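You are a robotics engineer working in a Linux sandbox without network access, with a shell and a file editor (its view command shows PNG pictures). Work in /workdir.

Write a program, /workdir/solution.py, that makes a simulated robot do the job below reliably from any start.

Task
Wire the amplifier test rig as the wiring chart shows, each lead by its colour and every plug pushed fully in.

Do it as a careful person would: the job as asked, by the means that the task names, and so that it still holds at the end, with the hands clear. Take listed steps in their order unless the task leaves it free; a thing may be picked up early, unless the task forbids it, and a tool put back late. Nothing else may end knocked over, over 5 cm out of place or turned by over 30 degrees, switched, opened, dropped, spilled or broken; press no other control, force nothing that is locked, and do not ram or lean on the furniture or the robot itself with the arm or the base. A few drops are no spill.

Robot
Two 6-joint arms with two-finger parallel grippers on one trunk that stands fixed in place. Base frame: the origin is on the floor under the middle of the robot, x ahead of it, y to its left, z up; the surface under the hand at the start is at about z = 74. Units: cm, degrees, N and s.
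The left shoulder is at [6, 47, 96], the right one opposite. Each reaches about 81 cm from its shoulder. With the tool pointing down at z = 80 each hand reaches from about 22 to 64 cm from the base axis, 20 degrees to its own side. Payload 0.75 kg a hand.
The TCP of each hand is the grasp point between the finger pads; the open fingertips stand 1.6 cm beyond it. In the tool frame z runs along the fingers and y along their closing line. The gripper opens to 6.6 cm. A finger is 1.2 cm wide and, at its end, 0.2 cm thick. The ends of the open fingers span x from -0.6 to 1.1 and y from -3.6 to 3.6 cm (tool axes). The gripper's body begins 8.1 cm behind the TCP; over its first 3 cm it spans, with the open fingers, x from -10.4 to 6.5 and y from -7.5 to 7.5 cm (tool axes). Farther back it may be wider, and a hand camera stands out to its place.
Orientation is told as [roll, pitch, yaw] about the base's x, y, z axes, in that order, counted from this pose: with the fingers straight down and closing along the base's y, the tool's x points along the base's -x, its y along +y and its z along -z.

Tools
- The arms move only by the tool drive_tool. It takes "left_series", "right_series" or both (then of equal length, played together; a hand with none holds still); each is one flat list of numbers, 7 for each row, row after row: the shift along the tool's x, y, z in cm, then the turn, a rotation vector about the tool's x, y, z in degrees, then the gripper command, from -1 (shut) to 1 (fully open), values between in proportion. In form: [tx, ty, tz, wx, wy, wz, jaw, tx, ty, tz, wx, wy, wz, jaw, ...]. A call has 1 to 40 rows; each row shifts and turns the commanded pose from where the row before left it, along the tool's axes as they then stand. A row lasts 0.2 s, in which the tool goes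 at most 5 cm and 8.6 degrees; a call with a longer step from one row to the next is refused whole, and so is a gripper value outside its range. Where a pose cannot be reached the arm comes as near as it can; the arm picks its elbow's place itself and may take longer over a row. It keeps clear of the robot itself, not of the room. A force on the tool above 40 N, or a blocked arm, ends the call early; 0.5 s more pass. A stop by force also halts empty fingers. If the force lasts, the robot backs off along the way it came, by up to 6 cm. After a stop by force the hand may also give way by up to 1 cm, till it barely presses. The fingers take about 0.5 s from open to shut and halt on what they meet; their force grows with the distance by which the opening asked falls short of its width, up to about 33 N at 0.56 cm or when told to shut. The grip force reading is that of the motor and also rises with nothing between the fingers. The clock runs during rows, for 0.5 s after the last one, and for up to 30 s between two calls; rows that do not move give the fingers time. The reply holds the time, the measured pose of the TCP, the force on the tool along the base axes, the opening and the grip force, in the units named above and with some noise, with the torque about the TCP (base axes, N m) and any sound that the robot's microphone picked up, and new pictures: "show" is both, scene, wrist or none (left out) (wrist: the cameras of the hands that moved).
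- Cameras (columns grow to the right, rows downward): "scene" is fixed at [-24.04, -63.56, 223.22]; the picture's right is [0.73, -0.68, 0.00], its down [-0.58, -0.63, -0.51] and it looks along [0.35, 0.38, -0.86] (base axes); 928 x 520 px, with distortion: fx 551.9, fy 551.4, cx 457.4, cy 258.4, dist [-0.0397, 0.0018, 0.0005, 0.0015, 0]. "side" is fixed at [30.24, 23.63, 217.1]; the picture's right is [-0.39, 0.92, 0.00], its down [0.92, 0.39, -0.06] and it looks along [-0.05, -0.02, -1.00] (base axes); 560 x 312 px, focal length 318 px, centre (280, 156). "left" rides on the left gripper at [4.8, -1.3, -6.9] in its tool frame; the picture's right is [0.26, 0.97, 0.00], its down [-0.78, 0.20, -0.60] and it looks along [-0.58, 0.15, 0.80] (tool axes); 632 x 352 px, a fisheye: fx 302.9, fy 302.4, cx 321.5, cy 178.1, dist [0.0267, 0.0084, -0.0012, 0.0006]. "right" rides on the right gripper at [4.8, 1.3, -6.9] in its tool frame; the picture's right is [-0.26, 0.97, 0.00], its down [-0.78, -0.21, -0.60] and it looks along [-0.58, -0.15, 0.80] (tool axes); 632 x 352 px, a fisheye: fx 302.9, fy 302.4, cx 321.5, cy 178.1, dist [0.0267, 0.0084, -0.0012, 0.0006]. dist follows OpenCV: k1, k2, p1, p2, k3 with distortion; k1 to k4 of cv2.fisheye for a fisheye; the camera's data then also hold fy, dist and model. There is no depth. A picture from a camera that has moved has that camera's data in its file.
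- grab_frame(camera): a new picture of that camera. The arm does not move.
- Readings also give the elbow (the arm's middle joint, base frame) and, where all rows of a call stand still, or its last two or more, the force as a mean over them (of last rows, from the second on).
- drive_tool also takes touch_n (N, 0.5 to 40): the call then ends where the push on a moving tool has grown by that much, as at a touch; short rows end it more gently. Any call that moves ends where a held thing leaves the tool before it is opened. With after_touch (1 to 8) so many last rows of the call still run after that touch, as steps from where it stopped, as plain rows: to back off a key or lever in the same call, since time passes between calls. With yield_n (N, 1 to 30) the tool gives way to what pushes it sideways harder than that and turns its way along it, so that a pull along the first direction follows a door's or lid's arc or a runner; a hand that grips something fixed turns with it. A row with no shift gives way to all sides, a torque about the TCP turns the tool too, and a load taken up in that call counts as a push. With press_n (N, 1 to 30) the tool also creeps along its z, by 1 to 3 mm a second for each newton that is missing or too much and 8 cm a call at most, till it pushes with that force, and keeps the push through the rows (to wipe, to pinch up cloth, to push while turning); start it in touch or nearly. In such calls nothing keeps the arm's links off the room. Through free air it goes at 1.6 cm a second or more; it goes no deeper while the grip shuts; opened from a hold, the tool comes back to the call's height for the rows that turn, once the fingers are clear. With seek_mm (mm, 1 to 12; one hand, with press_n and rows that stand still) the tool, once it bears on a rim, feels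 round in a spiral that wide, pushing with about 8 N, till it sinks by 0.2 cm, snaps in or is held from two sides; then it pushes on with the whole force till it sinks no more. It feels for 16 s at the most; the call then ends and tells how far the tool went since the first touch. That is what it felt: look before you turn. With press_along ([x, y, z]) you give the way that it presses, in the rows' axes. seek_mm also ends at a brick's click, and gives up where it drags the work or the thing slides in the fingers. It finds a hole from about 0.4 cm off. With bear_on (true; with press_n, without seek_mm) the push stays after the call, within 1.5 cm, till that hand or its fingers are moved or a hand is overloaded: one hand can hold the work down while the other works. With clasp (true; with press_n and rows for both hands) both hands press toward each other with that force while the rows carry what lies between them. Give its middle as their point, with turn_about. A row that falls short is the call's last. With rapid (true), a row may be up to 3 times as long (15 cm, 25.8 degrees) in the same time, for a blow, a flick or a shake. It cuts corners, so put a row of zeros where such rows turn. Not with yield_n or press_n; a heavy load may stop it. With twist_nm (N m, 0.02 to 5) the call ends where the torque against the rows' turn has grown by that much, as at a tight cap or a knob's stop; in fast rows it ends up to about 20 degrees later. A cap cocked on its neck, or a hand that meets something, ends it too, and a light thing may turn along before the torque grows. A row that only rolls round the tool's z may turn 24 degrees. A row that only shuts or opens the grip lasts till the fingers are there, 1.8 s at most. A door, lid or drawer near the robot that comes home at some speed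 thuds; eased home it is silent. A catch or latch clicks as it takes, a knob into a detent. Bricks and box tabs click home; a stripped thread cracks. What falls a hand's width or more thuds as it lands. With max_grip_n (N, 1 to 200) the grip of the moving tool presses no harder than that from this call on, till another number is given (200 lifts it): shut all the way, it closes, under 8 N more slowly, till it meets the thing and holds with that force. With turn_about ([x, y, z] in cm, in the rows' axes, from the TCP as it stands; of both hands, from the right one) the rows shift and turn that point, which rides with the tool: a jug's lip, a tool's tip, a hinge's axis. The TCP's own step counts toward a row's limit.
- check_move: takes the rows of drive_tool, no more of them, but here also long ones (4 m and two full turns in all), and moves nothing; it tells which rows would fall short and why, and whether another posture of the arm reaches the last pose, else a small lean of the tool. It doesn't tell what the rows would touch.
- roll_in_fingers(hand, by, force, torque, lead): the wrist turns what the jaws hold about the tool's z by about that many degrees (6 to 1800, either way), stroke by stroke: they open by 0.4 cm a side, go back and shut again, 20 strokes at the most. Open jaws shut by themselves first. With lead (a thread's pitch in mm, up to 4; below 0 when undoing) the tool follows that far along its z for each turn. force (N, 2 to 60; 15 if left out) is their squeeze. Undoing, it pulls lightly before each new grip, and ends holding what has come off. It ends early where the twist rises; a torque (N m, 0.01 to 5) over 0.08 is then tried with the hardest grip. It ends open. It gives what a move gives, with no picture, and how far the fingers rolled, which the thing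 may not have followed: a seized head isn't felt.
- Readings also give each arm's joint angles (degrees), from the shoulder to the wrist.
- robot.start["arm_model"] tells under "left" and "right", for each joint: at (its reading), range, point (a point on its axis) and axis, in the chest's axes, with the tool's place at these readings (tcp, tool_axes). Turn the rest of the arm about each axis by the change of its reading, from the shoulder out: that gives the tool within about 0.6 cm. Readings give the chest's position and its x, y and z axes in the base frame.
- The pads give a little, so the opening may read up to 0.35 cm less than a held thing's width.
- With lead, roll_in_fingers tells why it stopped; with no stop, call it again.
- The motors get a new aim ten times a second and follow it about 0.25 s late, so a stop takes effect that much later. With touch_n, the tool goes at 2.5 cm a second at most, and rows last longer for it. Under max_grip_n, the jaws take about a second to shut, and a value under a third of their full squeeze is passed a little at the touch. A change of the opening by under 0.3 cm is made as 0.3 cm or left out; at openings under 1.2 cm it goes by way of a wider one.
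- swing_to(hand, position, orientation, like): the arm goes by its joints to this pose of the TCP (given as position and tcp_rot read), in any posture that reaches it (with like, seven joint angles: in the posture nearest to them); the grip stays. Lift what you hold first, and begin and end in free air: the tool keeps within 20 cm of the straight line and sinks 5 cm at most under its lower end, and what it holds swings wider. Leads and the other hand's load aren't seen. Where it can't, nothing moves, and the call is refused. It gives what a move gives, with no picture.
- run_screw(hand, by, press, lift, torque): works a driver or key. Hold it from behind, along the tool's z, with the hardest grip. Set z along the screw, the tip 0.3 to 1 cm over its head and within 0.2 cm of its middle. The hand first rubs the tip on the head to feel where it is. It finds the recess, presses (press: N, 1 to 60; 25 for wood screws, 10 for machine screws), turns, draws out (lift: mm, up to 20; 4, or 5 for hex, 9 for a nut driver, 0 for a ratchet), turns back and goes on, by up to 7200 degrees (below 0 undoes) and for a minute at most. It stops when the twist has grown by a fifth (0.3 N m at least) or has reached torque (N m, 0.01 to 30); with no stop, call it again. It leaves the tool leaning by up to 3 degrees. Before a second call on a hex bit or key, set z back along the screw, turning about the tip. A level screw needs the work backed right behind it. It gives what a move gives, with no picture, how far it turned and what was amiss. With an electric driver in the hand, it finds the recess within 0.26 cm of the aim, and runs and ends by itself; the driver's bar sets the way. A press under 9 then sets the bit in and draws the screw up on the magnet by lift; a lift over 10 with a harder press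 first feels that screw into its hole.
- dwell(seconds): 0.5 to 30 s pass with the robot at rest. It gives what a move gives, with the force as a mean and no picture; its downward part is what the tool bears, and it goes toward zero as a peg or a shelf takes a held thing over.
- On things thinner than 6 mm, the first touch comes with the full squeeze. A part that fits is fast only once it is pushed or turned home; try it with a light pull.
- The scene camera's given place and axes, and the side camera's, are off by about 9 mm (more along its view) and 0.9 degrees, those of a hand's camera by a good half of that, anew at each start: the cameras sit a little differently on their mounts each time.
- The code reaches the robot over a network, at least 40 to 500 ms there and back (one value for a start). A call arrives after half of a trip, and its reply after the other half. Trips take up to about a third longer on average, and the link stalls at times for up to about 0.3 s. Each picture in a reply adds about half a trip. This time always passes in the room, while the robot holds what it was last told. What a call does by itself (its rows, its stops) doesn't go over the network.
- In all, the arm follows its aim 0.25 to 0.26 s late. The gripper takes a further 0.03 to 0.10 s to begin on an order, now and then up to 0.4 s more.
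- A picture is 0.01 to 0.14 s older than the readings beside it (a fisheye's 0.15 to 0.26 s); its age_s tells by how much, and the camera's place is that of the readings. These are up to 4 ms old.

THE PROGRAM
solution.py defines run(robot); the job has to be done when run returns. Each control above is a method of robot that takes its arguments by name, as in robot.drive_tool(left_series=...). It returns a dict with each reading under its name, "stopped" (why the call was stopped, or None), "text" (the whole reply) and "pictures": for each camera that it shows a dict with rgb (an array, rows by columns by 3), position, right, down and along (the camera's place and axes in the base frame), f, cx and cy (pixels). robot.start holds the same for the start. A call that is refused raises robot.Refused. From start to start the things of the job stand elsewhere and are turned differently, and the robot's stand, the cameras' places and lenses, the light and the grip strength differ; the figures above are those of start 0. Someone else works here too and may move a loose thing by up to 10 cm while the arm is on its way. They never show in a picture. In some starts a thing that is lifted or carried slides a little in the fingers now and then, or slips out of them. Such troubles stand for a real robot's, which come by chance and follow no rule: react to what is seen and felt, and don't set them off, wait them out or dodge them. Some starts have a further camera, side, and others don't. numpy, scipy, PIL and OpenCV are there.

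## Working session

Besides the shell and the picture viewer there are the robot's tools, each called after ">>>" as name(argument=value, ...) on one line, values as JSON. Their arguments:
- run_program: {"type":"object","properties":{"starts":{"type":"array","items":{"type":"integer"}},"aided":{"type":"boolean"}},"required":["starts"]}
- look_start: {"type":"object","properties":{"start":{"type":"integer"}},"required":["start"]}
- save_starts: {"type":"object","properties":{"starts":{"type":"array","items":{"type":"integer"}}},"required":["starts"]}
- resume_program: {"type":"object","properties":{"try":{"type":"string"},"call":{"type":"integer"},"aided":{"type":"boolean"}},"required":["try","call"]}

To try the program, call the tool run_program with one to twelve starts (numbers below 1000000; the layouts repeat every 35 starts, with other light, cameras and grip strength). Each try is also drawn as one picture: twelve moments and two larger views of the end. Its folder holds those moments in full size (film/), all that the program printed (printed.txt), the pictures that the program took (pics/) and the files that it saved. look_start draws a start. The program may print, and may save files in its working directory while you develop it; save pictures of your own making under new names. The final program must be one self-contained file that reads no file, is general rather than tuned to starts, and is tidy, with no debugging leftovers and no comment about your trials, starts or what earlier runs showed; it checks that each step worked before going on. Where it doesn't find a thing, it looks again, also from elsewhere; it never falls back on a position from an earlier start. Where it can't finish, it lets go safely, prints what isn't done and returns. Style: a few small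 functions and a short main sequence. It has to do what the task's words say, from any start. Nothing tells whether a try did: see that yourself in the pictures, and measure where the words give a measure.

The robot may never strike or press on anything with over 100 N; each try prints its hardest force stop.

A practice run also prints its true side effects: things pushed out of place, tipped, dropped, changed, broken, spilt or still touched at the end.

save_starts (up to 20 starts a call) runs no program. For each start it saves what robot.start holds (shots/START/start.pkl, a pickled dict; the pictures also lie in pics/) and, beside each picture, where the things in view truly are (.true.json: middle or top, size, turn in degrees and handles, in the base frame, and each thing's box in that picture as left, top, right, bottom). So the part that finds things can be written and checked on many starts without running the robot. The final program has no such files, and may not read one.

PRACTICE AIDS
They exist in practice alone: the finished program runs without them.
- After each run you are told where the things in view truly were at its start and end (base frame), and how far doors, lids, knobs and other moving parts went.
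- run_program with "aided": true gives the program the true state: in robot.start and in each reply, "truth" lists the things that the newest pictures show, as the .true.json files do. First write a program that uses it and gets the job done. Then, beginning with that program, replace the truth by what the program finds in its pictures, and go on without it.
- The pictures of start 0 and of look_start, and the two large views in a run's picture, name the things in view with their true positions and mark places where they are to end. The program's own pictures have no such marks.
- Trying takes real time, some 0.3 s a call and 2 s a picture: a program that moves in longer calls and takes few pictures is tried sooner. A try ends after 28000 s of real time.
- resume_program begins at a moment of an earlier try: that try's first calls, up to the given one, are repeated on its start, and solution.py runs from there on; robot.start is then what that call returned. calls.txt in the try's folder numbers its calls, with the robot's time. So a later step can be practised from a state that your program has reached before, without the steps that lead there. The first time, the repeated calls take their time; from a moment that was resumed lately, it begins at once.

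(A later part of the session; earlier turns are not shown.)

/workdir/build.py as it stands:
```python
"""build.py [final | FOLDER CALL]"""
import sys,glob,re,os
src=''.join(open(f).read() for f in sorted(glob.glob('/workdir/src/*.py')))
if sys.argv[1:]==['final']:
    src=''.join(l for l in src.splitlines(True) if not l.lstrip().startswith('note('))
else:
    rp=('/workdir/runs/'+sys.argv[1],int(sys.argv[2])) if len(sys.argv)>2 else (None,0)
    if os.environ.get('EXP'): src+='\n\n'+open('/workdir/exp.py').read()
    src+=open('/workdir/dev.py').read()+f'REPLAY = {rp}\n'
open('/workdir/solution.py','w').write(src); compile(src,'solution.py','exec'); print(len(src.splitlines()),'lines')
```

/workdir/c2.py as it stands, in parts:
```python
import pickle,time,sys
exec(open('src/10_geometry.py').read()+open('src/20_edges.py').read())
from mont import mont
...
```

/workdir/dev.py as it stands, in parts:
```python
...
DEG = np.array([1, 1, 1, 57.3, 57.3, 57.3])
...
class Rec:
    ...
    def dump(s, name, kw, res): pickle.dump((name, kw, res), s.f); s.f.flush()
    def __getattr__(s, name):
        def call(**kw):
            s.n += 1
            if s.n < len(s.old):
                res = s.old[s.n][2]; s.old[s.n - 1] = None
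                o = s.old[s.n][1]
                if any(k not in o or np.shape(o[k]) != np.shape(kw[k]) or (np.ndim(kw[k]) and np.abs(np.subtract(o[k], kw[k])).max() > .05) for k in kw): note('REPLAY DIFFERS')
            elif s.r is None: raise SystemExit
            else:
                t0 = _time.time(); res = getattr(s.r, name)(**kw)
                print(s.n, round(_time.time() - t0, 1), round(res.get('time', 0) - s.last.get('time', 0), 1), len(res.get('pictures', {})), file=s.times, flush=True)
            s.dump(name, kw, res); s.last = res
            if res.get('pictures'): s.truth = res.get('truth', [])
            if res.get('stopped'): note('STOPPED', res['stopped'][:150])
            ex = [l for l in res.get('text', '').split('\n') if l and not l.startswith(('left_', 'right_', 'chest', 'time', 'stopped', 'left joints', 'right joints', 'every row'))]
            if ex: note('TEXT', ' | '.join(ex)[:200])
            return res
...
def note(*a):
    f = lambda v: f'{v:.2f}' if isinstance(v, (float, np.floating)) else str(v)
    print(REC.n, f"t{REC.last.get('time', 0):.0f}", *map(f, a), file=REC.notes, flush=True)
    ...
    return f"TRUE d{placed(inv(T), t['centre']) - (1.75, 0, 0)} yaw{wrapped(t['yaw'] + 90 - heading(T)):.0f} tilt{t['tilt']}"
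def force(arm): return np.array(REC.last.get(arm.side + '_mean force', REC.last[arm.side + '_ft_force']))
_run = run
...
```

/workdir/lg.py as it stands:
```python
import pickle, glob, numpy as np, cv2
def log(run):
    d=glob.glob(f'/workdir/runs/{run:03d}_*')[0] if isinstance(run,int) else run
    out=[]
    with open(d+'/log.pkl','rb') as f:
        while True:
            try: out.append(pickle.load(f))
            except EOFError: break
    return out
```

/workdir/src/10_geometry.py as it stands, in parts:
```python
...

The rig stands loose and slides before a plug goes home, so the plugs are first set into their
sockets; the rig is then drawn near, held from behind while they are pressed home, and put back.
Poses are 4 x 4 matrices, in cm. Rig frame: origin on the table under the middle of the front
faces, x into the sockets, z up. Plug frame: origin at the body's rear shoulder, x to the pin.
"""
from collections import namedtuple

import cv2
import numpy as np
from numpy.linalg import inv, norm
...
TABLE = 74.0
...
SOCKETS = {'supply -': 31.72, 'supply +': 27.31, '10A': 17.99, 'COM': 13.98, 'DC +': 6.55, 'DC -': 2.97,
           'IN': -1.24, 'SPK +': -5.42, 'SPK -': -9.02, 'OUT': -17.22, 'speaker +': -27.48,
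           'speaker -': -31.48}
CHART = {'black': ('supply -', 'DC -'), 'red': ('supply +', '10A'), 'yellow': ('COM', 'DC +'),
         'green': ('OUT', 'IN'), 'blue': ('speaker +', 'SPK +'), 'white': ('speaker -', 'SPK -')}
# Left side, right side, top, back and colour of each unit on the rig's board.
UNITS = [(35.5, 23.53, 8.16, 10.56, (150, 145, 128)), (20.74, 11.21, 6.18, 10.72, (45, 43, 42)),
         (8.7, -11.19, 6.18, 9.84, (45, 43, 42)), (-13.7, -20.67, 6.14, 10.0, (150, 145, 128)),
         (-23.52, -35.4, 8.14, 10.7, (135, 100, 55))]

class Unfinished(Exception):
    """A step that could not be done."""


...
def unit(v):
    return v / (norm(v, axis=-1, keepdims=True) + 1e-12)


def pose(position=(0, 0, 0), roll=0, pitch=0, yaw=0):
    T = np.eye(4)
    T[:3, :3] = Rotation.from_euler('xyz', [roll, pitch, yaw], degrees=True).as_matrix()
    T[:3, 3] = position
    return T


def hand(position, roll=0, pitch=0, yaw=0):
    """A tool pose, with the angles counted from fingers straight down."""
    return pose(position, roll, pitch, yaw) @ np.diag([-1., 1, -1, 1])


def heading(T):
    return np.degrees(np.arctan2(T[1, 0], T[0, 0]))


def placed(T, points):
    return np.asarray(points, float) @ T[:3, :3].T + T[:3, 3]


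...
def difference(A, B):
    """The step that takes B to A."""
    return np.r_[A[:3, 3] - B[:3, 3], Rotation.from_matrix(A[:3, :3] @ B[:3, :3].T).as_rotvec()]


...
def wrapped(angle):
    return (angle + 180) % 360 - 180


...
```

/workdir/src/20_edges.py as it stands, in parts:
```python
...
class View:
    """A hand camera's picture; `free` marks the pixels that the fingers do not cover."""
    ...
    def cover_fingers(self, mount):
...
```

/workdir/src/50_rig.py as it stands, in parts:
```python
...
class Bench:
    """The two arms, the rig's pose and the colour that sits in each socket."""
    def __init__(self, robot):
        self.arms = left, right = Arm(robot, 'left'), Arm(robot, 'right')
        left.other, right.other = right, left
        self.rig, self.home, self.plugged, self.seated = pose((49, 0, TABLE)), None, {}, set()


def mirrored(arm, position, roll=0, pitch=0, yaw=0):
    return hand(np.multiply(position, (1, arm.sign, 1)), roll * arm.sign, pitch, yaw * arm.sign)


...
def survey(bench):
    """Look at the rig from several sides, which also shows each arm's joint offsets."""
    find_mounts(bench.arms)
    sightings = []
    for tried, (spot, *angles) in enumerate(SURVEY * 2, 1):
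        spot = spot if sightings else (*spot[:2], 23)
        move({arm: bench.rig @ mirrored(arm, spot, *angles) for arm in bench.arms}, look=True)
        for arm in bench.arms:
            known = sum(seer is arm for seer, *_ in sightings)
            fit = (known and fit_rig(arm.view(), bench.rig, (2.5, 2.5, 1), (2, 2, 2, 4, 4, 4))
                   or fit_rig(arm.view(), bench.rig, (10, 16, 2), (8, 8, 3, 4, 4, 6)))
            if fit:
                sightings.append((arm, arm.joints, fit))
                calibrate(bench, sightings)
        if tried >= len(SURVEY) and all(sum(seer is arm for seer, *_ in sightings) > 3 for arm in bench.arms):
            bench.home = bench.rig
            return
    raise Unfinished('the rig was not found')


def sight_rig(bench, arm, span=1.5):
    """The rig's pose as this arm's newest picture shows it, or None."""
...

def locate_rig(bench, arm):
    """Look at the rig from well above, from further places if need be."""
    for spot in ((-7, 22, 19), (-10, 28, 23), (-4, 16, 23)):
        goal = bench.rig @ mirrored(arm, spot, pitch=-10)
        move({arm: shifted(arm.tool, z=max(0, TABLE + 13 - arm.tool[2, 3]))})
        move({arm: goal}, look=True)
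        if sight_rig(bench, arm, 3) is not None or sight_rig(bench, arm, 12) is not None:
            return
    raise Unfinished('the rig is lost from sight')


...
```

View /workdir/v/a.png

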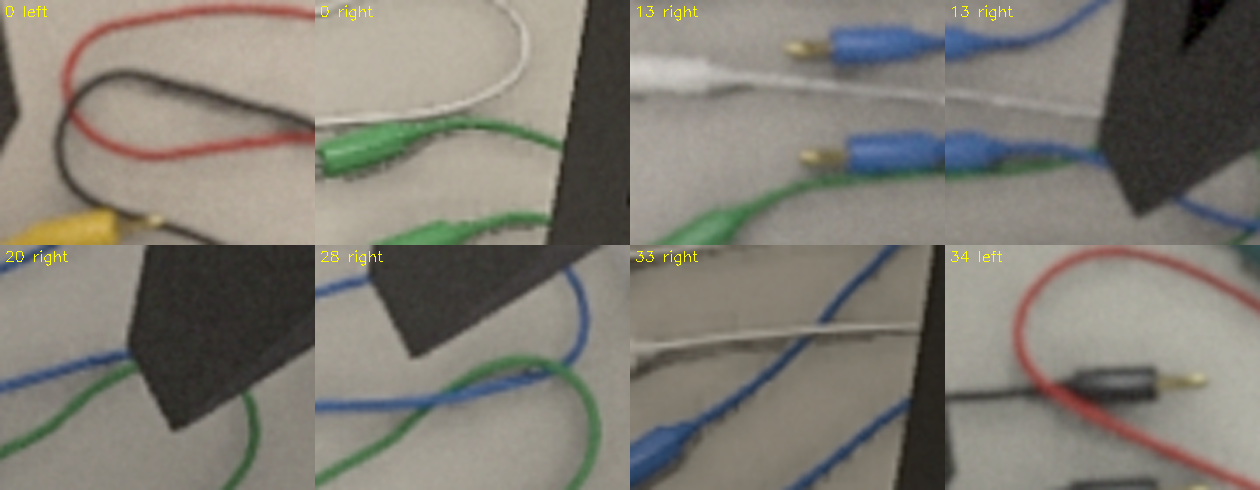

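```bash
cd /workdir && cp -r src src_old3 && python - <<'EOF'
import re
p='src/10_geometry.py'; s=open(p).read()
s=s.replace('''The rig stands loose and slides before a plug goes home, so the plugs are first set into their
sockets; the rig is then drawn near, held from behind while they are pressed home, and put back.
''','''The rig stands loose and slides before a plug goes home. It is therefore slid to where one hand
can hold it from behind while the other presses the plugs in, side by side, and then put back.
''')
s=s.replace('''CHART = {'black': ('supply -', 'DC -'), 'red': ('supply +', '10A'), 'yellow': ('COM', 'DC +'),
''','''CHART = {'yellow': ('COM', 'DC +'), 'red': ('supply +', '10A'), 'black': ('supply -', 'DC -'),
''')
s=s.replace('''class Unfinished(Exception):
    """A step that could not be done."""
''','''class Hitch(Exception):
    """A step that went wrong."""
''')
s=s.replace("from collections import namedtuple\n","from collections import namedtuple\nfrom contextlib import suppress\nfrom itertools import product\n")
open(p,'w').write(s)
EOF
cat > src/40_arms.py <<'EOF'
# ---------------------------------------------------------------- arms

JOINTS = [0, 1, 3, 4, 5, 6]
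STIFFNESS = np.array([310, 340, 600, 150, 250, 60]) / np.radians(1)
# Where friction leaves each joint beside its command, after rising and after falling.
LAG = np.radians([[-.25, -.37, -.3, -.5, -.3, -.3], [.25, 1.03, .56, .5, .3, .3]])


class Arm:
    """A soft arm. `tool` is the true pose of its TCP: the read joints plus their `offsets`."""

    def __init__(self, robot, side):
        model, chest = robot.start['arm_model'][side], pose(robot.start['chest position'])
        chest[:3, :3] = np.transpose(robot.start['chest axes'])
        self.robot, self.side, self.sign = robot, side, 1 if side == 'left' else -1
        self.zero, self.limits = np.radians(model['at'])[JOINTS], np.radians(model['range'])[JOINTS]
        self.points = placed(chest, model['point'])[JOINTS]
        self.axes = unit(np.array(model['axis'])[JOINTS] @ chest[:3, :3].T)
        self.rest = chest @ pose(model['tcp'])
        self.rest[:3, :3] = Rotation.from_matrix(chest[:3, :3] @ np.transpose(model['tool_axes'])).as_matrix()
        self.offsets, self.lag, self.trail = np.zeros(6), LAG.copy(), np.zeros(6)
        self.mount, self.other, self.grip, self.jaws, self.adrift = None, None, None, 6.6, False
        self.read(robot.start)
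        self.command = self.joints

    @property
    def tool(self):
        return self.forward(self.joints + self.offsets)[0]

    def read(self, reply):
        side = self.side
        self.opening, self.picture = reply[side + '_gripper_width'], reply.get('pictures', {}).get(side)
        self.heard = reply.get('heard') or ''
        self.joints = self.solve(hand(reply[side + '_position'], *reply[side + '_tcp_rot']),
                                 np.radians(reply[side + '_joint angles'])[JOINTS])

    def view(self):
        view = View(self.picture, self.opening)
        view.camera = self.tool @ self.mount
        view.cover_fingers(self.mount)
        return view

    def forward(self, joints):
        """Tool pose and Jacobian at these joint angles."""
        T, axes, points = np.eye(4), [], []
        for axis, point, angle in zip(self.axes, self.points, joints - self.zero):
            axes.append(T[:3, :3] @ axis)
            points.append(placed(T, point))
            step = np.eye(4)
            step[:3, :3] = cv2.Rodrigues(axis * angle)[0]
            step[:3, 3] = point - step[:3, :3] @ point
            T = T @ step
        T = T @ self.rest
        return T, np.c_[np.cross(axes, T[:3, 3] - points), axes].T

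    def bearing(self, T):
        return np.degrees(np.arctan2(*(T[:2, 3] - self.points[0, :2])[::-1]))

    def coordinates(self, joints):
        """The tool's position, roll, pitch and yaw; the yaw follows the wrist without wrapping."""
        T, turn = self.forward(joints)[0], np.degrees(joints[0] - joints[5]) * self.axes[0, 2]
        roll, pitch, yaw = Rotation.from_matrix((T @ hand((0, 0, 0)))[:3, :3]).as_euler('xyz', degrees=True)
        return np.r_[T[:3, 3], roll, pitch, turn + wrapped(yaw - turn)]

    def solve(self, T, joints=None):
        if joints is None:
            bearing, way = self.bearing(T), self.axes[0, 2]
            joints = np.radians([bearing * way, 10, 90, 0, 70, wrapped(bearing - facing(T)) * way])
        weights = np.repeat([1, 20], 3)
        for _ in range(40):
            here, J = self.forward(joints)
            miss, J = difference(T, here) * weights, J * weights[:, None]
            if norm(miss) < 1e-3:
                break
            step = np.linalg.solve(J.T @ J + .05 * np.eye(6), J.T @ miss)
            joints = joints + step * min(1, .3 / abs(step).max())
        return joints

    def reaches(self, T):
        """Whether the arm gets there with its elbow and its wrist still bent."""
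        joints = self.solve(T)
        return (norm(difference(T, self.forward(joints)[0])) < .02
                and joints[2] > np.radians(35) and joints[4] * np.cos(joints[3]) > np.radians(13)
                and np.all(abs(joints - self.limits.mean(1)) < np.ptp(self.limits, axis=1) / 2 - .05))

    def clears_body(self, T):
        """Whether the robot's own body leaves room for this pose."""
        rows = self.rows(self.solve(T) - self.offsets, 4)
        return 'in reach' in self.robot.check_move(**{self.side + '_series': rows})['text']

    def command_for(self, goal, push):
        """Joint command that brings the tool to rest at the goal, or presses there with the force `push`."""
        joints = self.solve(goal) - self.offsets
        if push is not None:
            return joints - self.trail + self.forward(joints)[1][:3].T @ push / STIFFNESS
        if norm(goal[:3, 3] - self.tool[:3, 3]) > 10:
            self.lag = LAG.copy()
        joints[3:] = np.where(abs(joints - self.joints) < np.radians(.4), self.joints, joints)[3:]
        here, J = self.forward(joints + self.offsets)
        joints[:3] += np.linalg.lstsq(J[:3, :3], goal[:3, 3] - here[:3, 3], .05)[0]
        way = joints - self.joints
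        return joints - np.select([way > 4e-4, way < -4e-4], self.lag, np.clip(self.joints - self.command, *self.lag))

    def learn_lag(self, before):
        lag, way, middle = self.trail, self.joints - before, self.lag.mean(0)
        self.lag[0] = np.where((way > 4e-4) & (lag < middle) | (lag < self.lag[0]), lag, self.lag[0])
        self.lag[1] = np.where((way < -4e-4) & (lag > middle) | (lag > self.lag[1]), lag, self.lag[1])
        self.lag = np.clip(self.lag, 4 * LAG[0], 4 * LAG[1])

    def rows(self, command, count, hold=0):
        """Rows that lead straight from the present command to this one."""
        path = np.linspace(self.coordinates(self.command), self.coordinates(command), count + 1)
        poses = [hand(c[:3], *c[3:]) for c in path]
        steps = [difference(inv(a) @ b, np.eye(4)) for a, b in zip(poses, poses[1:])] + [np.zeros(6)] * hold
        return [float(v) for step in steps for v in (*step[:3], *np.degrees(step[3:]), self.jaws / 3.3 - 1)]

    def reset_command(self):
        """After a stop, tell the robot the commanded pose outright, so that later steps count from it."""
        if self.adrift:
            *position, roll, pitch, yaw = map(float, self.coordinates(self.command))
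            with suppress(self.robot.Refused):
                self.read(self.robot.swing_to(hand=self.side, position=position, orientation=[roll, pitch, wrapped(yaw)],
                                              like=np.insert(np.degrees(self.command), 2, 0).tolist()))
                self.adrift = False
                note('reset', self.side, np.degrees(self.joints - self.command))

    def go(self, goal, push=None, **options):
        move({self: goal}, {} if push is None else {self: push}, **options)

    def set_jaws(self, width):
        self.jaws = width
        drive({self: self.command}, hold=3)

    def holds(self):
        return self.jaws == 0 and .8 < self.opening < 1.2


def drive(commands, speed=4, hold=1, look=False):
    """Take the arms to these joint commands together."""
    ways = [arm.coordinates(command) - arm.coordinates(arm.command) for arm, command in commands.items()]
    count = int(max(max(norm(way[:3]) / speed, norm(way[3:]) / 6.5) for way in ways)) + 1
    series = {arm.side + '_series': arm.rows(command, count, hold + look) for arm, command in commands.items()}
    first = next(iter(commands))
    for row in range(0, count + hold + look, 40):
        reply = first.robot.drive_tool(show='wrist' if look and row + 40 > count + hold else 'none',
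                                       **{key: rows[7 * row:7 * row + 280] for key, rows in series.items()})
        short = 'out of reach' in reply['text']
        for arm in (first, first.other):
            arm.read(reply)
            if reply['stopped'] or short and arm in commands:
                arm.command, arm.adrift = arm.joints, True
        if reply['stopped'] or short:
            raise Hitch('the arm was stopped')
    for arm, command in commands.items():
        arm.command = command


def move(goals, pushes=(), speed=4, **options):
    """Take the tools to these true poses: through free air, or on the same way with `pushes` (N)."""
    pushes, before = dict(pushes), {arm: arm.joints for arm in goals}
    drive({arm: arm.command_for(goal, pushes.get(arm)) for arm, goal in goals.items()}, speed, **options)
    for arm in goals:
        note('move', arm.side[0], arm.coordinates(arm.joints + arm.offsets).round(1), 'err', difference(arm.tool, goals[arm]) * DEG, 'w', arm.opening, 'F', force(arm).round(), 'lag', np.degrees(arm.joints - arm.command).round(1))
        if arm not in pushes:
            arm.trail = arm.joints - arm.command
            if speed < 1:
                arm.learn_lag(before[arm])


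def rise(*arms, height=13):
    """Lift the hands that are lower than that over the table."""
    low = {arm: shifted(arm.tool, z=TABLE + height - arm.tool[2, 3]) for arm in arms if arm.tool[2, 3] < TABLE + height - 1.5}
    if low:
        move(low)
    for arm in arms:
        arm.reset_command()


def first_lean(arm, make, leans):
    """The first of the leans with which the arm reaches the pose `make(*lean)`."""
    for lean in leans:
        if arm.reaches(make(*lean)):
            return lean
    raise Hitch('a place is out of reach')


EOF
python - <<'EOF'
p='/workdir/src/10_geometry.py'; s=open(p).read()
s=s.replace('''def placed(T, points):''','''def facing(tool):
    """The yaw of a tool that points roughly down."""
    return heading(tool @ pose(yaw=90)) - 90


def shifted(T, x=0, y=0, z=0):
    return pose((x, y, z)) @ T


def placed(T, points):''')
open(p,'w').write(s)
p='/workdir/src/50_rig.py'; s=open(p).read()
s=s[:s.index('def locate_rig')].replace('Unfinished','Hitch').replace("self.rig, self.home, self.plugged, self.seated = pose((49, 0, TABLE)), None, {}, set()","self.rig, self.home, self.plugged = pose((49, 0, TABLE)), None, {}")
s+='''def locate_rig(bench, arm, y):
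    """Look at the rig from above its front at y, and from further places if need be."""
    rise(arm)
    arm.jaws = 6.6
    for x, aside, z in ((-5, 0, 18), (-8, 8, 23), (-2, 14, 23)):
        arm.go(bench.rig @ hand((x, y + aside * arm.sign, z), pitch=-5), look=True)
        if sight_rig(bench, arm, 2.5) is not None or sight_rig(bench, arm, 12) is not None:
            return
    raise Hitch('the rig is lost from sight')


def park(*arms):
    rise(*arms)
    move({arm: mirrored(arm, (28, 52, 96), pitch=10) for arm in arms})


# ---------------------------------------------------------------- moving and holding the rig

def finger_at(rig, position, pitch, roll):
    """A tool pose at a place in the rig's frame, leaning back and then sideways."""
    return rig @ pose(position, roll=roll) @ hand((0, 0, 0), pitch=pitch)


def lane(bench):
    """The x of the rig's front at which it passes sideways before the things beside its place."""
    return np.clip(bench.home[0, 3] - 17, 27, 36)


def station(bench, arm):
    """The rig's pose for this arm's sockets: their end drawn toward the other arm, with room before it."""
    return pose(((36 + lane(bench)) / 2, -14.5 * arm.sign, TABLE), yaw=np.degrees((lane(bench) - 36) / 70) * arm.sign)


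def clasp_and_slide(bench, stops):
    """Clasp the rig's ends between the shut hands and slide it through these poses."""
    def clasp(rig, gap, z=7):
        return {arm: finger_at(rig, (4, (36.3 + gap) * arm.sign, z), -5, -25 * arm.sign) for arm in bench.arms}

    rig = bench.rig
    rise(*bench.arms)
    for arm in bench.arms:
        arm.jaws = 0
    move(clasp(rig, 2, 14))
    move(clasp(rig, 2))
    move(clasp(rig, .5), speed=1)
    for stop in [rig] + stops:
        way = stop[:3, 3] - rig[:3, 3]
        drag, rig = 7 * way / max(norm(way), 3), stop
        move(clasp(rig, 0), {arm: drag - 14 * arm.sign * rig[:3, 1] for arm in bench.arms}, speed=1)
    move(clasp(rig, 2), speed=1.5)
    rise(*bench.arms)
    bench.rig = rig


def slide_rig(bench, goal):
    """Bring the rig to the goal, by way of the lane if it has far to go sideways."""
    for _ in range(5):
        miss = difference(goal, bench.rig)
        note('slide miss', miss * DEG)
        if norm(miss[:2]) < 2 and abs(miss[5]) < .04:
            return
        detour = [pose((lane(bench), T[1, 3], TABLE)) for T in (bench.rig, goal)] if abs(miss[1]) > 3 else []
        with suppress(Hitch):
            clasp_and_slide(bench, detour + [goal])
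        arm = bench.arms[int(bench.rig[1, 3] < 0)]
        locate_rig(bench, arm, 20 * arm.sign)
    raise Hitch('the rig could not be moved')


def brace(bench, arm, socket):
    """Set the shut fingers behind the rig, beside the socket or as near to it as the arm reaches."""
    def hook(y, back, gap=0, z=5.6):
        return finger_at(bench.rig, (back + 1.65 + gap, y, z), -12, -30 * arm.sign)

    spots = [(y, back) for left, right, _, back, _ in UNITS[1:-1] for y in np.linspace(right, left, 9) + arm.sign * .5
             if (y - SOCKETS[socket]) * arm.sign > 8 and right + .4 < y < left - .4]
    locate_rig(bench, arm, SOCKETS[socket] / 2 + 22 * arm.sign)
    y, back = first_lean(arm, lambda *spot: hook(*spot, 1), sorted(spots, key=lambda spot: spot[0] * arm.sign))
    arm.jaws = 0
    arm.go(shifted(hook(y, back, -1, 13), y=5 * arm.sign))
    arm.go(shifted(hook(y, back, .7, 8), y=arm.sign))
    arm.go(hook(y, back, .7))
    arm.go(hook(y, back, .2), speed=.5)
    arm.go(hook(y, back), push=(-2, 0, 0), speed=.5)
    note('brace', y, placed(inv(bench.rig), arm.tool[:3, 3]) - (back + 1.65, y, 5.6), force(arm).round())
    if norm(arm.tool[:3, 3] - hook(y, back)[:3, 3]) > 1.5:
        raise Hitch('the rig is not held')


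'''
open(p,'w').write(s)
EOF
cat > exp.py <<'EOF'
def run(robot):
    bench = Bench(robot); L, R = bench.arms
    survey(bench)
    note('home', bench.home[:3, 3], heading(bench.home))
    order = sorted(bench.arms, key=lambda arm: arm.sign * bench.home[1, 3])
    for arm in order:
        slide_rig(bench, station(bench, arm))
        park(arm)
        for k in range(2):
            try: brace(bench, arm.other, 'supply -' if arm is L else 'speaker -')
            except Hitch as e: note('HITCH', e)
            arm.other.adrift = True
    slide_rig(bench, bench.home)
    park(L, R)
    note(things())
    if bench.home[1, 3] < -5:
        L.jaws = 2.4
        for y in (58, 30):
          for yaw in (-90, -60, -30, 0, 60, 90):
            for x in (19, 21, 23, 25):
                ok = []
                for lean in (0, 8, 16, 24, 32):
                    T = pose((x, y, TABLE + .55), pitch=lean) @ pose(yaw=yaw) @ hand((0, 0, .5), pitch=-15)
                    ok.append('-' if not L.reaches(T) else 'Y' if L.clears_body(T) else 'n')
                    if ok[-1] == 'Y': break
                note('map', y, yaw, x, ''.join(ok))
EOF
cat > src/60_leads.py <<'EOF'
EOF
cat > src/90_main.py <<'EOF'
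def run(robot):
    pass
EOF
python - <<'EOF'
p='/workdir/dev.py'; s=open(p).read()
s=s.replace("'every row'))]","'every row', 'stops so far', 'left hand would', 'right hand would'))]")
s=s.replace("def force(arm)",'''def things(what=''):
    r = REC.grab_frame(camera='scene'); T = r.get('truth', [])
    return 'THINGS ' + ' '.join(f"{t['name'].split()[0][0]}{tuple(np.round(t['centre']).astype(int).tolist())}".replace(' ', '') for t in T if what in t['name'])
def force(arm)''')
s=s.replace("s.dump(name, kw, res); s.last = res","s.dump(name, kw, res); s.last = res if 'left_position' in res else s.last")
open(p,'w').write(s)
EOF
EXP=1 python build.py && python -c "
from lg import *
import glob
for d in sorted(glob.glob('runs/01[5-8]_*')):
    for n,k,r in log(d):
        if n=='grab_frame': print(d,r.keys()); raise SystemExit
"
```

```text
844 lines
```

>>> run_program(starts=[0,7,33,34], aided=true)

```text
start 0: the program ran to its end; ended at 137 s after 57 calls; force stops 0; side effects: none; picture: runs/025_start0/film.png
truly, at the start (base frame, cm): patch lead middle [36.1, 70.9, 74.2]; banana plug middle [36.5, 59.5, 74.6], turned -168.0 degrees; banana plug middle [40.2, 60.3, 74.6], turned -168.0 degrees; patch lead middle [23.2, 85.1, 74.2]; banana plug middle [26.0, 74.1, 74.6], turned -156.0 degrees; banana plug middle [29.4, 75.7, 74.6], turned -156.0 degrees; patch lead middle [32.1, 69.8, 74.4]; banana plug middle [29.0, 58.7, 74.6], turned 178.0 degrees; banana plug middle [32.8, 58.6, 74.6], turned 178.0 degrees; patch lead middle [34.0, -70.1, 74.2]; jack plug middle [35.7, -60.9, 74.6], turned 8.0 degrees; jack plug middle [39.5, -60.4, 74.6], turned 8.0 degrees; patch lead middle [25.6, -58.8, 74.2]; banana plug middle [24.3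, -47.5, 74.6], turned -3.0 degrees; banana plug middle [28.1, -47.7, 74.6], turned -3.0 degrees; patch lead middle [43.2, -60.8, 74.2]
truly, at the end (base frame, cm): patch lead middle [36.1, 70.9, 74.2]; banana plug middle [36.5, 59.5, 74.6], turned -168.0 degrees; banana plug middle [40.2, 60.3, 74.6], turned -168.0 degrees; patch lead middle [23.2, 85.1, 74.2]; banana plug middle [26.0, 74.1, 74.6], turned -156.0 degrees; banana plug middle [29.4, 75.7, 74.6], turned -156.0 degrees; patch lead middle [32.1, 69.8, 74.4]; banana plug middle [29.0, 58.7, 74.6], turned 178.0 degrees; banana plug middle [32.8, 58.6, 74.6], turned 178.0 degrees; patch lead middle [34.0, -70.1, 74.2]; jack plug middle [35.7, -60.9, 74.6], turned 8.0 degrees; jack plug middle [39.5, -60.4, 74.6], turned 8.0 degrees; patch lead middle [25.6, -58.8, 74.2]; banana plug middle [24.3, -47.5, 74.6], turned -3.0 degrees; banana plug middle [28.1, -47.7, 74.6], turned -3.0 degrees; patch lead middle [43.2, -60.8, 74.2]
Traceback (most recent call last):
  File "solution.py", line 840, in run
    try: _run(REC)
         ~~~~^^^^^
  File "solution.py", line 770, in run
    slide_rig(bench, station(bench, arm))
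    ~~~~~~~~~^^^^^^^^^^^^^^^^^^^^^^^^^^^^
  File "solution.py", line 737, in slide_rig
    raise Hitch('the rig could not be moved')
<run_path>.Hitch: the rig could not be moved

calls 57 sim 136.9 real 438

start 7: the program ran to its end; ended at 130 s after 55 calls; force stops 0; side effects: none; picture: runs/025_start7/film.png
truly, at the start (base frame, cm): patch lead middle [27.5, 55.3, 74.2]; banana plug middle [24.8, 44.2, 74.6], turned 180.0 degrees; banana plug middle [28.6, 44.2, 74.6], turned 180.0 degrees; patch lead middle [17.3, 69.9, 74.1]; banana plug middle [20.4, 59.0, 74.6], turned -154.0 degrees; banana plug middle [23.9, 60.6, 74.6], turned -154.0 degrees; patch lead middle [46.0, 62.7, 74.2]; banana plug middle [38.1, 54.5, 74.6], turned 145.0 degrees; banana plug middle [41.2, 52.3, 74.6], turned 145.0 degrees; patch lead middle [22.6, -79.5, 74.2]; jack plug middle [21.4, -68.3, 74.6], turned -4.0 degrees; jack plug middle [25.2, -68.5, 74.6], turned -4.0 degrees; patch lead middle [30.8, -78.3, 74.2]; banana plug middle [29.4, -67.0, 74.6], turned -3.0 degrees; banana plug middle [33.2, -67.1, 74.6], turned -3.0 degrees; patch lead middle [38.5, -81.3, 74.2]
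truly, at the end (base frame, cm): patch lead middle [27.5, 55.3, 74.2]; banana plug middle [24.8, 44.2, 74.6], turned 180.0 degrees; banana plug middle [28.6, 44.2, 74.6], turned 180.0 degrees; patch lead middle [17.3, 69.9, 74.1]; banana plug middle [20.4, 59.0, 74.6], turned -154.0 degrees; banana plug middle [23.9, 60.6, 74.6], turned -154.0 degrees; patch lead middle [46.0, 62.7, 74.2]; banana plug middle [38.1, 54.5, 74.6], turned 145.0 degrees; banana plug middle [41.2, 52.3, 74.6], turned 145.0 degrees; patch lead middle [22.6, -79.5, 74.2]; jack plug middle [21.4, -68.3, 74.6], turned -4.0 degrees; jack plug middle [25.2, -68.5, 74.6], turned -4.0 degrees; patch lead middle [30.8, -78.3, 74.2]; banana plug middle [29.4, -67.0, 74.6], turned -3.0 degrees; banana plug middle [33.2, -67.1, 74.6], turned -3.0 degrees; patch lead middle [38.5, -81.3, 74.2]
Traceback (most recent call last):
  File "solution.py", line 840, in run
    try: _run(REC)
         ~~~~^^^^^
  File "solution.py", line 770, in run
    slide_rig(bench, station(bench, arm))
    ~~~~~~~~~^^^^^^^^^^^^^^^^^^^^^^^^^^^^
  File "solution.py", line 737, in slide_rig
    raise Hitch('the rig could not be moved')
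<run_path>.Hitch: the rig could not be moved

calls 55 sim 129.6 real 685

start 33: the program ran to its end; ended at 111 s after 47 calls; force stops 0; side effects: none; picture: runs/025_start33/film.png
truly, at the start (base frame, cm): patch lead middle [34.2, 90.7, 74.2]; banana plug middle [32.7, 79.4, 74.6], turned -178.0 degrees; banana plug middle [36.5, 79.5, 74.6], turned -178.0 degrees; patch lead middle [40.3, 76.8, 74.2]; banana plug middle [34.2, 67.2, 74.6], turned 157.0 degrees; banana plug middle [37.7, 65.7, 74.6], turned 157.0 degrees; patch lead middle [51.5, 87.6, 74.2]; banana plug middle [46.1, 77.5, 74.6], turned 161.0 degrees; banana plug middle [49.7, 76.3, 74.6], turned 161.0 degrees; patch lead middle [30.2, -57.1, 74.2]; jack plug middle [28.4, -46.0, 74.6], turned 0.0 degrees; jack plug middle [32.2, -46.0, 74.6], turned 0.0 degrees; patch lead middle [40.9, -61.7, 74.4]; banana plug middle [34.1, -52.8, 74.6], turned 24.0 degrees; banana plug middle [37.4, -50.8, 74.6], turned 22.0 degrees; patch lead middle [43.3, -61.5, 74.4]
truly, at the end (base frame, cm): patch lead middle [34.2, 90.7, 74.2]; banana plug middle [32.7, 79.4, 74.6], turned -178.0 degrees; banana plug middle [36.5, 79.5, 74.6], turned -178.0 degrees; patch lead middle [40.3, 76.8, 74.2]; banana plug middle [34.2, 67.2, 74.6], turned 157.0 degrees; banana plug middle [37.7, 65.7, 74.6], turned 157.0 degrees; patch lead middle [51.5, 87.6, 74.2]; banana plug middle [46.1, 77.5, 74.6], turned 161.0 degrees; banana plug middle [49.7, 76.3, 74.6], turned 161.0 degrees; patch lead middle [30.2, -57.1, 74.2]; jack plug middle [28.4, -46.0, 74.6], turned 0.0 degrees; jack plug middle [32.2, -46.0, 74.6], turned 0.0 degrees; patch lead middle [40.9, -61.7, 74.4]; banana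 plug middle [34.1, -52.8, 74.6], turned 24.0 degrees; banana plug middle [37.4, -50.8, 74.6], turned 22.0 degrees; patch lead middle [43.3, -61.5, 74.4]
Traceback (most recent call last):
  File "solution.py", line 840, in run
    try: _run(REC)
         ~~~~^^^^^
  File "solution.py", line 770, in run
    slide_rig(bench, station(bench, arm))
    ~~~~~~~~~^^^^^^^^^^^^^^^^^^^^^^^^^^^^
  File "solution.py", line 737, in slide_rig
    raise Hitch('the rig could not be moved')
<run_path>.Hitch: the rig could not be moved

calls 47 sim 110.8 real 376

start 34: the program ran to its end; ended at 123 s after 59 calls; force stops 4, the hardest at 40 N; side effects: rig was pushed out of place; picture: runs/025_start34/film.png
truly, at the start (base frame, cm): patch lead middle [37.9, 65.3, 74.4]; banana plug middle [32.3, 55.6, 74.6], turned 158.0 degrees; banana plug middle [35.8, 54.2, 74.6], turned 158.0 degrees; patch lead middle [24.0, 82.4, 74.2]; banana plug middle [21.8, 71.2, 74.6], turned 179.0 degrees; banana plug middle [25.6, 71.2, 74.6], turned 179.0 degrees; patch lead middle [32.4, 78.4, 74.2]; banana plug middle [33.5, 67.1, 74.6], turned -165.0 degrees; banana plug middle [37.2, 68.1, 74.6], turned -165.0 degrees; patch lead middle [16.8, -73.7, 74.2]; jack plug middle [15.1, -62.5, 74.6], turned -10.0 degrees; jack plug middle [18.8, -63.1, 74.6], turned -10.0 degrees; patch lead middle [26.9, -66.8, 74.2]; banana plug middle [22.8, -56.1, 74.6], turned 11.0 degrees; banana plug middle [26.6, -55.4, 74.6], turned 11.0 degrees; patch lead middle [37.2, -70.5, 74.2]
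truly, at the end (base frame, cm): patch lead middle [38.0, 65.9, 74.4]; banana plug middle [32.3, 55.6, 74.6], turned 158.0 degrees; banana plug middle [35.8, 55.6, 74.6], turned 151.0 degrees; patch lead middle [24.0, 82.4, 74.2]; banana plug middle [21.8, 71.2, 74.6], turned 179.0 degrees; banana plug middle [25.6, 71.2, 74.6], turned 179.0 degrees; patch lead middle [32.4, 78.4, 74.2]; banana plug middle [33.5, 67.1, 74.6], turned -165.0 degrees; banana plug middle [37.2, 68.1, 74.6], turned -165.0 degrees; patch lead middle [16.8, -73.7, 74.2]; patch lead middle [26.9, -66.8, 74.2]; banana plug middle [26.6, -55.4, 74.6], turned 11.0 degrees; patch lead middle [37.2, -70.5, 74.2]; amplifier test rig middle [35.5, 15.2, 78.8], turned -86.0 degrees; teal t-shirt middle [48.4, 57.8, 77.3], its own corners (two of the hem, then the upper outer ends) [[43.5, 54.5, 74.2], [49.0, 63.3, 74.1], [42.5, 60.2, 74.6], [47.8, 49.0, 74.1]], the middle of its top edge [41.9, 55.1, 75.9], 14% lying open; folded grey t-shirt middle [58.1, -53.6, 74.9], turned -91.0 degrees
Traceback (most recent call last):
  File "solution.py", line 840, in run
    try: _run(REC)
         ~~~~^^^^^
  File "solution.py", line 770, in run
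    slide_rig(bench, station(bench, arm))
    ~~~~~~~~~^^^^^^^^^^^^^^^^^^^^^^^^^^^^
  File "solution.py", line 737, in slide_rig
    raise Hitch('the rig could not be moved')
<run_path>.Hitch: the rig could not be moved

calls 59 sim 123.2 real 526
```

```bash
cd /workdir && sed -n '/ home /,$p' runs/025_start0/notes.txt | grep -v rigfit | sed 's/ w .* F / F /; s/ lag.*//' | cut -c1-170 | head -34; for s in 7 33 34; do echo "## $s"; sed -n '/ home /,$p' runs/025_start$s/notes.txt | grep "slide miss\|STOP\|TEXT\|home\|reset" | cut -c1-170 | head -14; done
```

```text
7 t30 home [50.96  7.   73.99] -0.34
7 t30 slide miss [-15.98   7.5    0.01   0.     0.     2.01]
8 t33 move l [ 55.1  45.1  88.  -25.5  -4.4   2. ] err [-0.09 -0.17 -0.01 -0.42  0.12  0.17] F [-18.  -2.   1.]
8 t33 move r [ 54.7 -31.4  88.2  24.7  -4.7  -2.6] err [-0.05 -0.12  0.2  -0.39 -0.13 -0.15] F [-16.  -1.  -0.]
9 t34 move l [ 55.4  45.1  81.  -25.5  -4.5   1.8] err [ 0.16 -0.13  0.02 -0.39 -0.01 -0.02] F [4. 0. 5.]
9 t34 move r [ 54.8 -31.5  81.2  25.   -4.8  -2.8] err [ 0.05 -0.15  0.2  -0.14 -0.24 -0.4 ] F [4. 0. 5.]
10 t36 move l [ 55.2  43.6  80.8 -25.4  -4.    1.8] err [ 0.04 -0.17 -0.24 -0.37  0.56 -0.02] F [10.  2. -3.]
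10 t36 move r [ 54.9 -29.9  81.1  25.   -4.5  -2.8] err [ 0.16 -0.04  0.15 -0.06  0.03 -0.3 ] F [-15.  -4.   3.]
11 t37 move l [ 55.   43.3  80.5 -24.8  -4.1   1.6] err [-0.13  0.01 -0.44  0.22  0.45 -0.17] F [18. 15. -6.]
11 t37 move r [ 54.7 -29.1  81.2  25.   -4.6  -2. ] err [-0.02  0.26  0.17 -0.07 -0.07  0.5 ] F [-12. -16.   6.]
12 t42 move l [ 37.   42.   80.8 -26.   -2.8   0.4] err [-0.95 -1.26 -0.23 -0.91  1.67 -1.79] F [13.  1. -7.]
12 t42 move r [ 37.1 -28.3  80.   25.1  -2.4  -0.7] err [-0.83  1.04 -1.03  0.03  2.09  1.45] F [12.  2. -7.]
13 t45 move l [ 37.6  49.9  81.7 -25.2  -5.    1.7] err [-0.37 -0.88  0.7  -0.08 -0.48 -0.38] F [-11.  -6.   2.]
13 t45 move r [ 37.4 -20.3  81.6  25.9  -4.7  -1. ] err [-0.56  1.54  0.58  0.76 -0.19  1.21] F [-8. -6.  4.]
14 t46 move l [ 37.9  49.7  81.7 -25.4  -5.2   2.7] err [-0.05 -1.2   0.75 -0.24 -0.7  -1.07] F [0. 1. 2.]
14 t46 move r [ 39.9 -20.4  81.5  25.5  -5.4   0. ] err [-0.17  1.28  0.53  0.42 -0.84  0.5 ] F [-11.  -4.   3.]
15 t48 move l [ 37.8  52.9  81.1 -25.5  -4.6   3.1] err [-0.06 -0.01  0.12 -0.42 -0.06 -0.76] F [-10.  -7.   3.]
15 t48 move r [ 40.2 -23.9  80.5  24.5  -4.4  -0.6] err [ 0.09 -0.26 -0.5  -0.56  0.15 -0.17] F [12.  6. -7.]
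16 t49 move l [ 37.6  52.9  86.8 -25.9  -3.9   2.6] err [-0.18  0.04 -0.16 -0.38  0.63 -0.47] F [-1. -2. -9.]
16 t49 move r [ 40.2 -24.4  86.4  23.2  -4.4  -0.3] err [ 0.02 -0.48 -0.58 -1.36  0.    0.18] F [-1.  1. -9.]
17 t52 move l [29.2 34.6 92.1  0.2 -5.4  1.4] err [-0.22  0.21  0.08  0.23 -0.35 -0.2 ] F [-2.  1. -8.]
17 t52 slide miss [-10.8    8.46   0.     0.     0.    -5.41]
18 t55 move l [ 45.3  44.5  88.5 -25.2  -4.8   9.4] err [ 0.23 -0.07  0.5  -0.1  -0.25  0.14] F [-14.  -3.  -1.]
18 t55 move r [ 54.7 -31.8  88.1  23.8  -4.6   5.1] err [ 0.21 -0.36  0.05 -1.27 -0.22  0.03] F [-17.  -1.  -1.]
19 t56 move l [ 45.1  44.5  81.4 -25.5  -4.9   9. ] err [ 0.1  -0.07  0.44 -0.4  -0.43 -0.19] F [4. 1. 6.]
19 t56 move r [ 54.8 -31.8  81.   24.6  -4.8   4.8] err [ 0.36 -0.31  0.04 -0.42 -0.27 -0.17] F [ 4. -0.  5.]
20 t58 move l [ 45.2  42.9  81.1 -25.3  -4.4   9. ] err [-0.02 -0.19  0.12 -0.24  0.06 -0.17] F [1. 2. 4.]
20 t58 move r [ 54.4 -30.2  81.   24.8  -4.3   4.6] err [ 0.1  -0.22 -0.03 -0.27  0.21 -0.35] F [ 2. -1. -1.]
21 t59 move l [ 45.1  42.6  81.  -25.   -4.3   9. ] err [-0.13  0.02  0.04  0.05  0.19 -0.24] F [-6. 14.  7.]
21 t59 move r [ 54.2 -29.2  81.   25.   -4.7   5. ] err [-0.03  0.25 -0.03 -0.05 -0.18  0.07] F [  5. -12.  -2.]
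22 t64 move l [ 36.7  41.2  79.9 -25.8  -1.4   0.8] err [-1.24 -1.18 -1.12 -0.83  3.15 -1.38] F [12.  1. -8.]
22 t64 move r [ 37.  -29.2  80.7  25.3  -3.1  -0.7] err [-0.99  1.09 -0.34  0.21  1.39  1.46] F [12.  2. -7.]
23 t67 move l [ 37.4  49.8  80.7 -25.6  -3.4   1.9] err [-0.55 -0.95 -0.25 -0.51  1.1  -0.21] F [-11.  -5.   3.]
23 t67 move r [ 37.3 -20.2  82.3  26.3  -5.9  -1.2] err [-0.66  1.58  1.25  1.19 -1.43  1.07] F [-8. -7.  4.]
## 7
7 t30 home [45.6  -7.97 74.  ] -0.03
7 t30 slide miss [-13.3   -6.53  -0.     0.     0.    -6.03]
17 t51 slide miss [-10.28  -6.27   0.     0.     0.    -8.65]
27 t72 slide miss [-9.74 -6.09  0.    0.    0.   -7.79]
37 t93 slide miss [-9.55 -5.78  0.    0.    0.   -6.65]
47 t113 slide miss [-9.58  0.91  0.    0.    0.   -7.35]
## 33
7 t29 home [51.62 11.93 74.  ] -0.55
7 t29 slide miss [-16.31   2.57  -0.     0.     0.     1.68]
15 t47 slide miss [-13.01   2.28   0.     0.     0.    -1.89]
23 t64 slide miss [-8.84  1.03  0.    0.    0.   -0.59]
31 t80 slide miss [-6.79  0.82  0.    0.    0.   -2.46]
39 t96 slide miss [-5.58  0.67  0.    0.    0.   -3.01]
## 34
8 t32 home [41.11  2.18 73.99] 0.01
8 t32 slide miss [-9.61 12.32  0.01  0.    0.    7.36]
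15 t50 STOPPED stopped in row 11 (right hand): the force on the tool passed its limit at 40 N (the readings are from after the stop); the commanded pose is now the m
17 t52 reset left [-0.15  0.88  0.57  0.08 -0.11 -0.12]
18 t54 slide miss [-5.86 12.56  0.    0.    0.    2.33]
20 t58 reset right [-0.14  1.24  0.7  -0.09 -0.11 -0.03]
27 t72 STOPPED stopped in row 4 (right hand): the force on the tool passed its limit at 40 N (the readings are from after the stop); the commanded pose is now the me
29 t75 reset left [ 0.06  0.94  0.73  0.05 -0.15 -0.17]
31 t80 slide miss [ 1.85 -0.49  0.    0.    0.    7.5 ]
33 t84 reset right [ 0.12  0.42  0.86  0.04 -0.28  0.1 ]
38 t91 STOPPED stopped in row 4 (right hand): the force on the tool passed its limit at 40 N (the readings are from after the stop); the commanded pose is now the me
40 t94 reset left [ 0.    1.57 -0.15 -0.04  0.24 -0.05]
41 t96 slide miss [ 1.78 -0.53  0.    0.    0.    6.64]
43 t98 reset right [ 0.2   0.62  0.71 -0.26  0.05  0.47]
```

```bash
cd /workdir && python - <<'EOF'
p='/workdir/src/50_rig.py'; s=open(p).read()
a=s.index('def lane(bench)'); b=s.index('def brace(bench')
s=s[:a]+'''def rig_between(left, right, y):
    """The rig's pose with the fronts of its ends at these x."""
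    return pose(((left + right) / 2, y, TABLE), yaw=np.degrees(np.arcsin((right - left) / 70)))


def ends_of(rig):
    return placed(rig, [(0, 35, 0), (0, -35, 0)])[:, 0]


def station(bench, arm):
    """Where the other arm can brace this arm's sockets; the far end stands before what lay beside it."""
    far = np.clip(bench.home[0, 3] - 17, 24, 36)
    return rig_between(*(min(36, far + 10), far)[::arm.sign], -14.5 * arm.sign)


def contact(bench, arm, where):
    """A place on the end unit for the shut fingers: the tool's pose and the way out, in the rig's frame."""
    def touch(pitch, roll):
        spot = {'back': (12.3, 31, 7.4), 'front': (-1.15 - pitch / 33, 34, 7.6), 'side': (5.4, 36.3, 7)}[where]
        return finger_at(np.eye(4), np.multiply(spot, (1, arm.sign, 1)), pitch, -roll * arm.sign)

    out = {'back': (1, 0, 0), 'front': (-1, 0, 0), 'side': (0, arm.sign, 0)}[where]
    leans = {'back': product((0, 10, 20, 30), (-20, -10)), 'front': product([0], (-15, -5, 5, 12)),
             'side': product((25, 35), (-5, 10))}[where]
    lean = first_lean(arm, lambda *lean: bench.rig @ pose(out) @ touch(*lean), [lean[::-1] for lean in leans])
    return touch(*lean), np.array(out)


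def shove(bench, arms, where, goal):
    """Slide the rig to the goal with fingers at the back, front or side of these arms' end units."""
    def poses(rig, gap, up=0):
        return {arm: rig @ pose(gap * out + (0, 0, up)) @ touch for arm, (touch, out) in contacts.items()}

    contacts, start = {arm: contact(bench, arm, where) for arm in arms}, bench.rig
    rise(*bench.arms)
    for arm in arms:
        arm.jaws = 0
    for gap, up in ((-1 if where == 'back' else 1.3, 6), (1.3, 2.6), (1.3, 0)):
        move(poses(start, gap, up))
    move(poses(start, .4), speed=.5)
    bench.rig = goal
    move(poses(goal, 0), {arm: -11 / len(arms) * goal[:3, :3] @ out for arm, (_, out) in contacts.items()}, speed=1)
    move(poses(goal, 1.3), speed=1.5)
    move(poses(goal, 1, 6))


def slide_rig(bench, goal):
    """Bring the rig to the goal: first nearer, then sideways, then away, looking after each shove."""
    for _ in range(12):
        ends, wanted, y = ends_of(bench.rig), ends_of(goal), bench.rig[1, 3]
        aside = goal[1, 3] - y
        note('slide miss', wanted - ends, aside)
        if max(ends - wanted) > 1.5:
            plan = bench.arms, 'back', rig_between(*np.minimum(ends, wanted), y)
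        elif abs(aside) > 1.2:
            plan = [bench.arms[int(aside > 0)]], 'side', shifted(bench.rig, y=aside)
        elif max(wanted - ends) > 1.8:
            plan = bench.arms, 'front', rig_between(*np.maximum(ends, wanted), y)
        else:
            return
        with suppress(Hitch):
            shove(bench, *plan)
        arm = plan[0][-int(bench.rig[1, 3] < 0)]
        locate_rig(bench, arm, 24 * arm.sign)
    raise Hitch('the rig could not be moved')


'''+s[b:]
open(p,'w').write(s)
EOF
sed -i 's/if bench.home\[1, 3\] < -5:/if bench.home[0, 3] < 43:/' exp.py; EXP=1 python build.py
```

```text
865 lines
```

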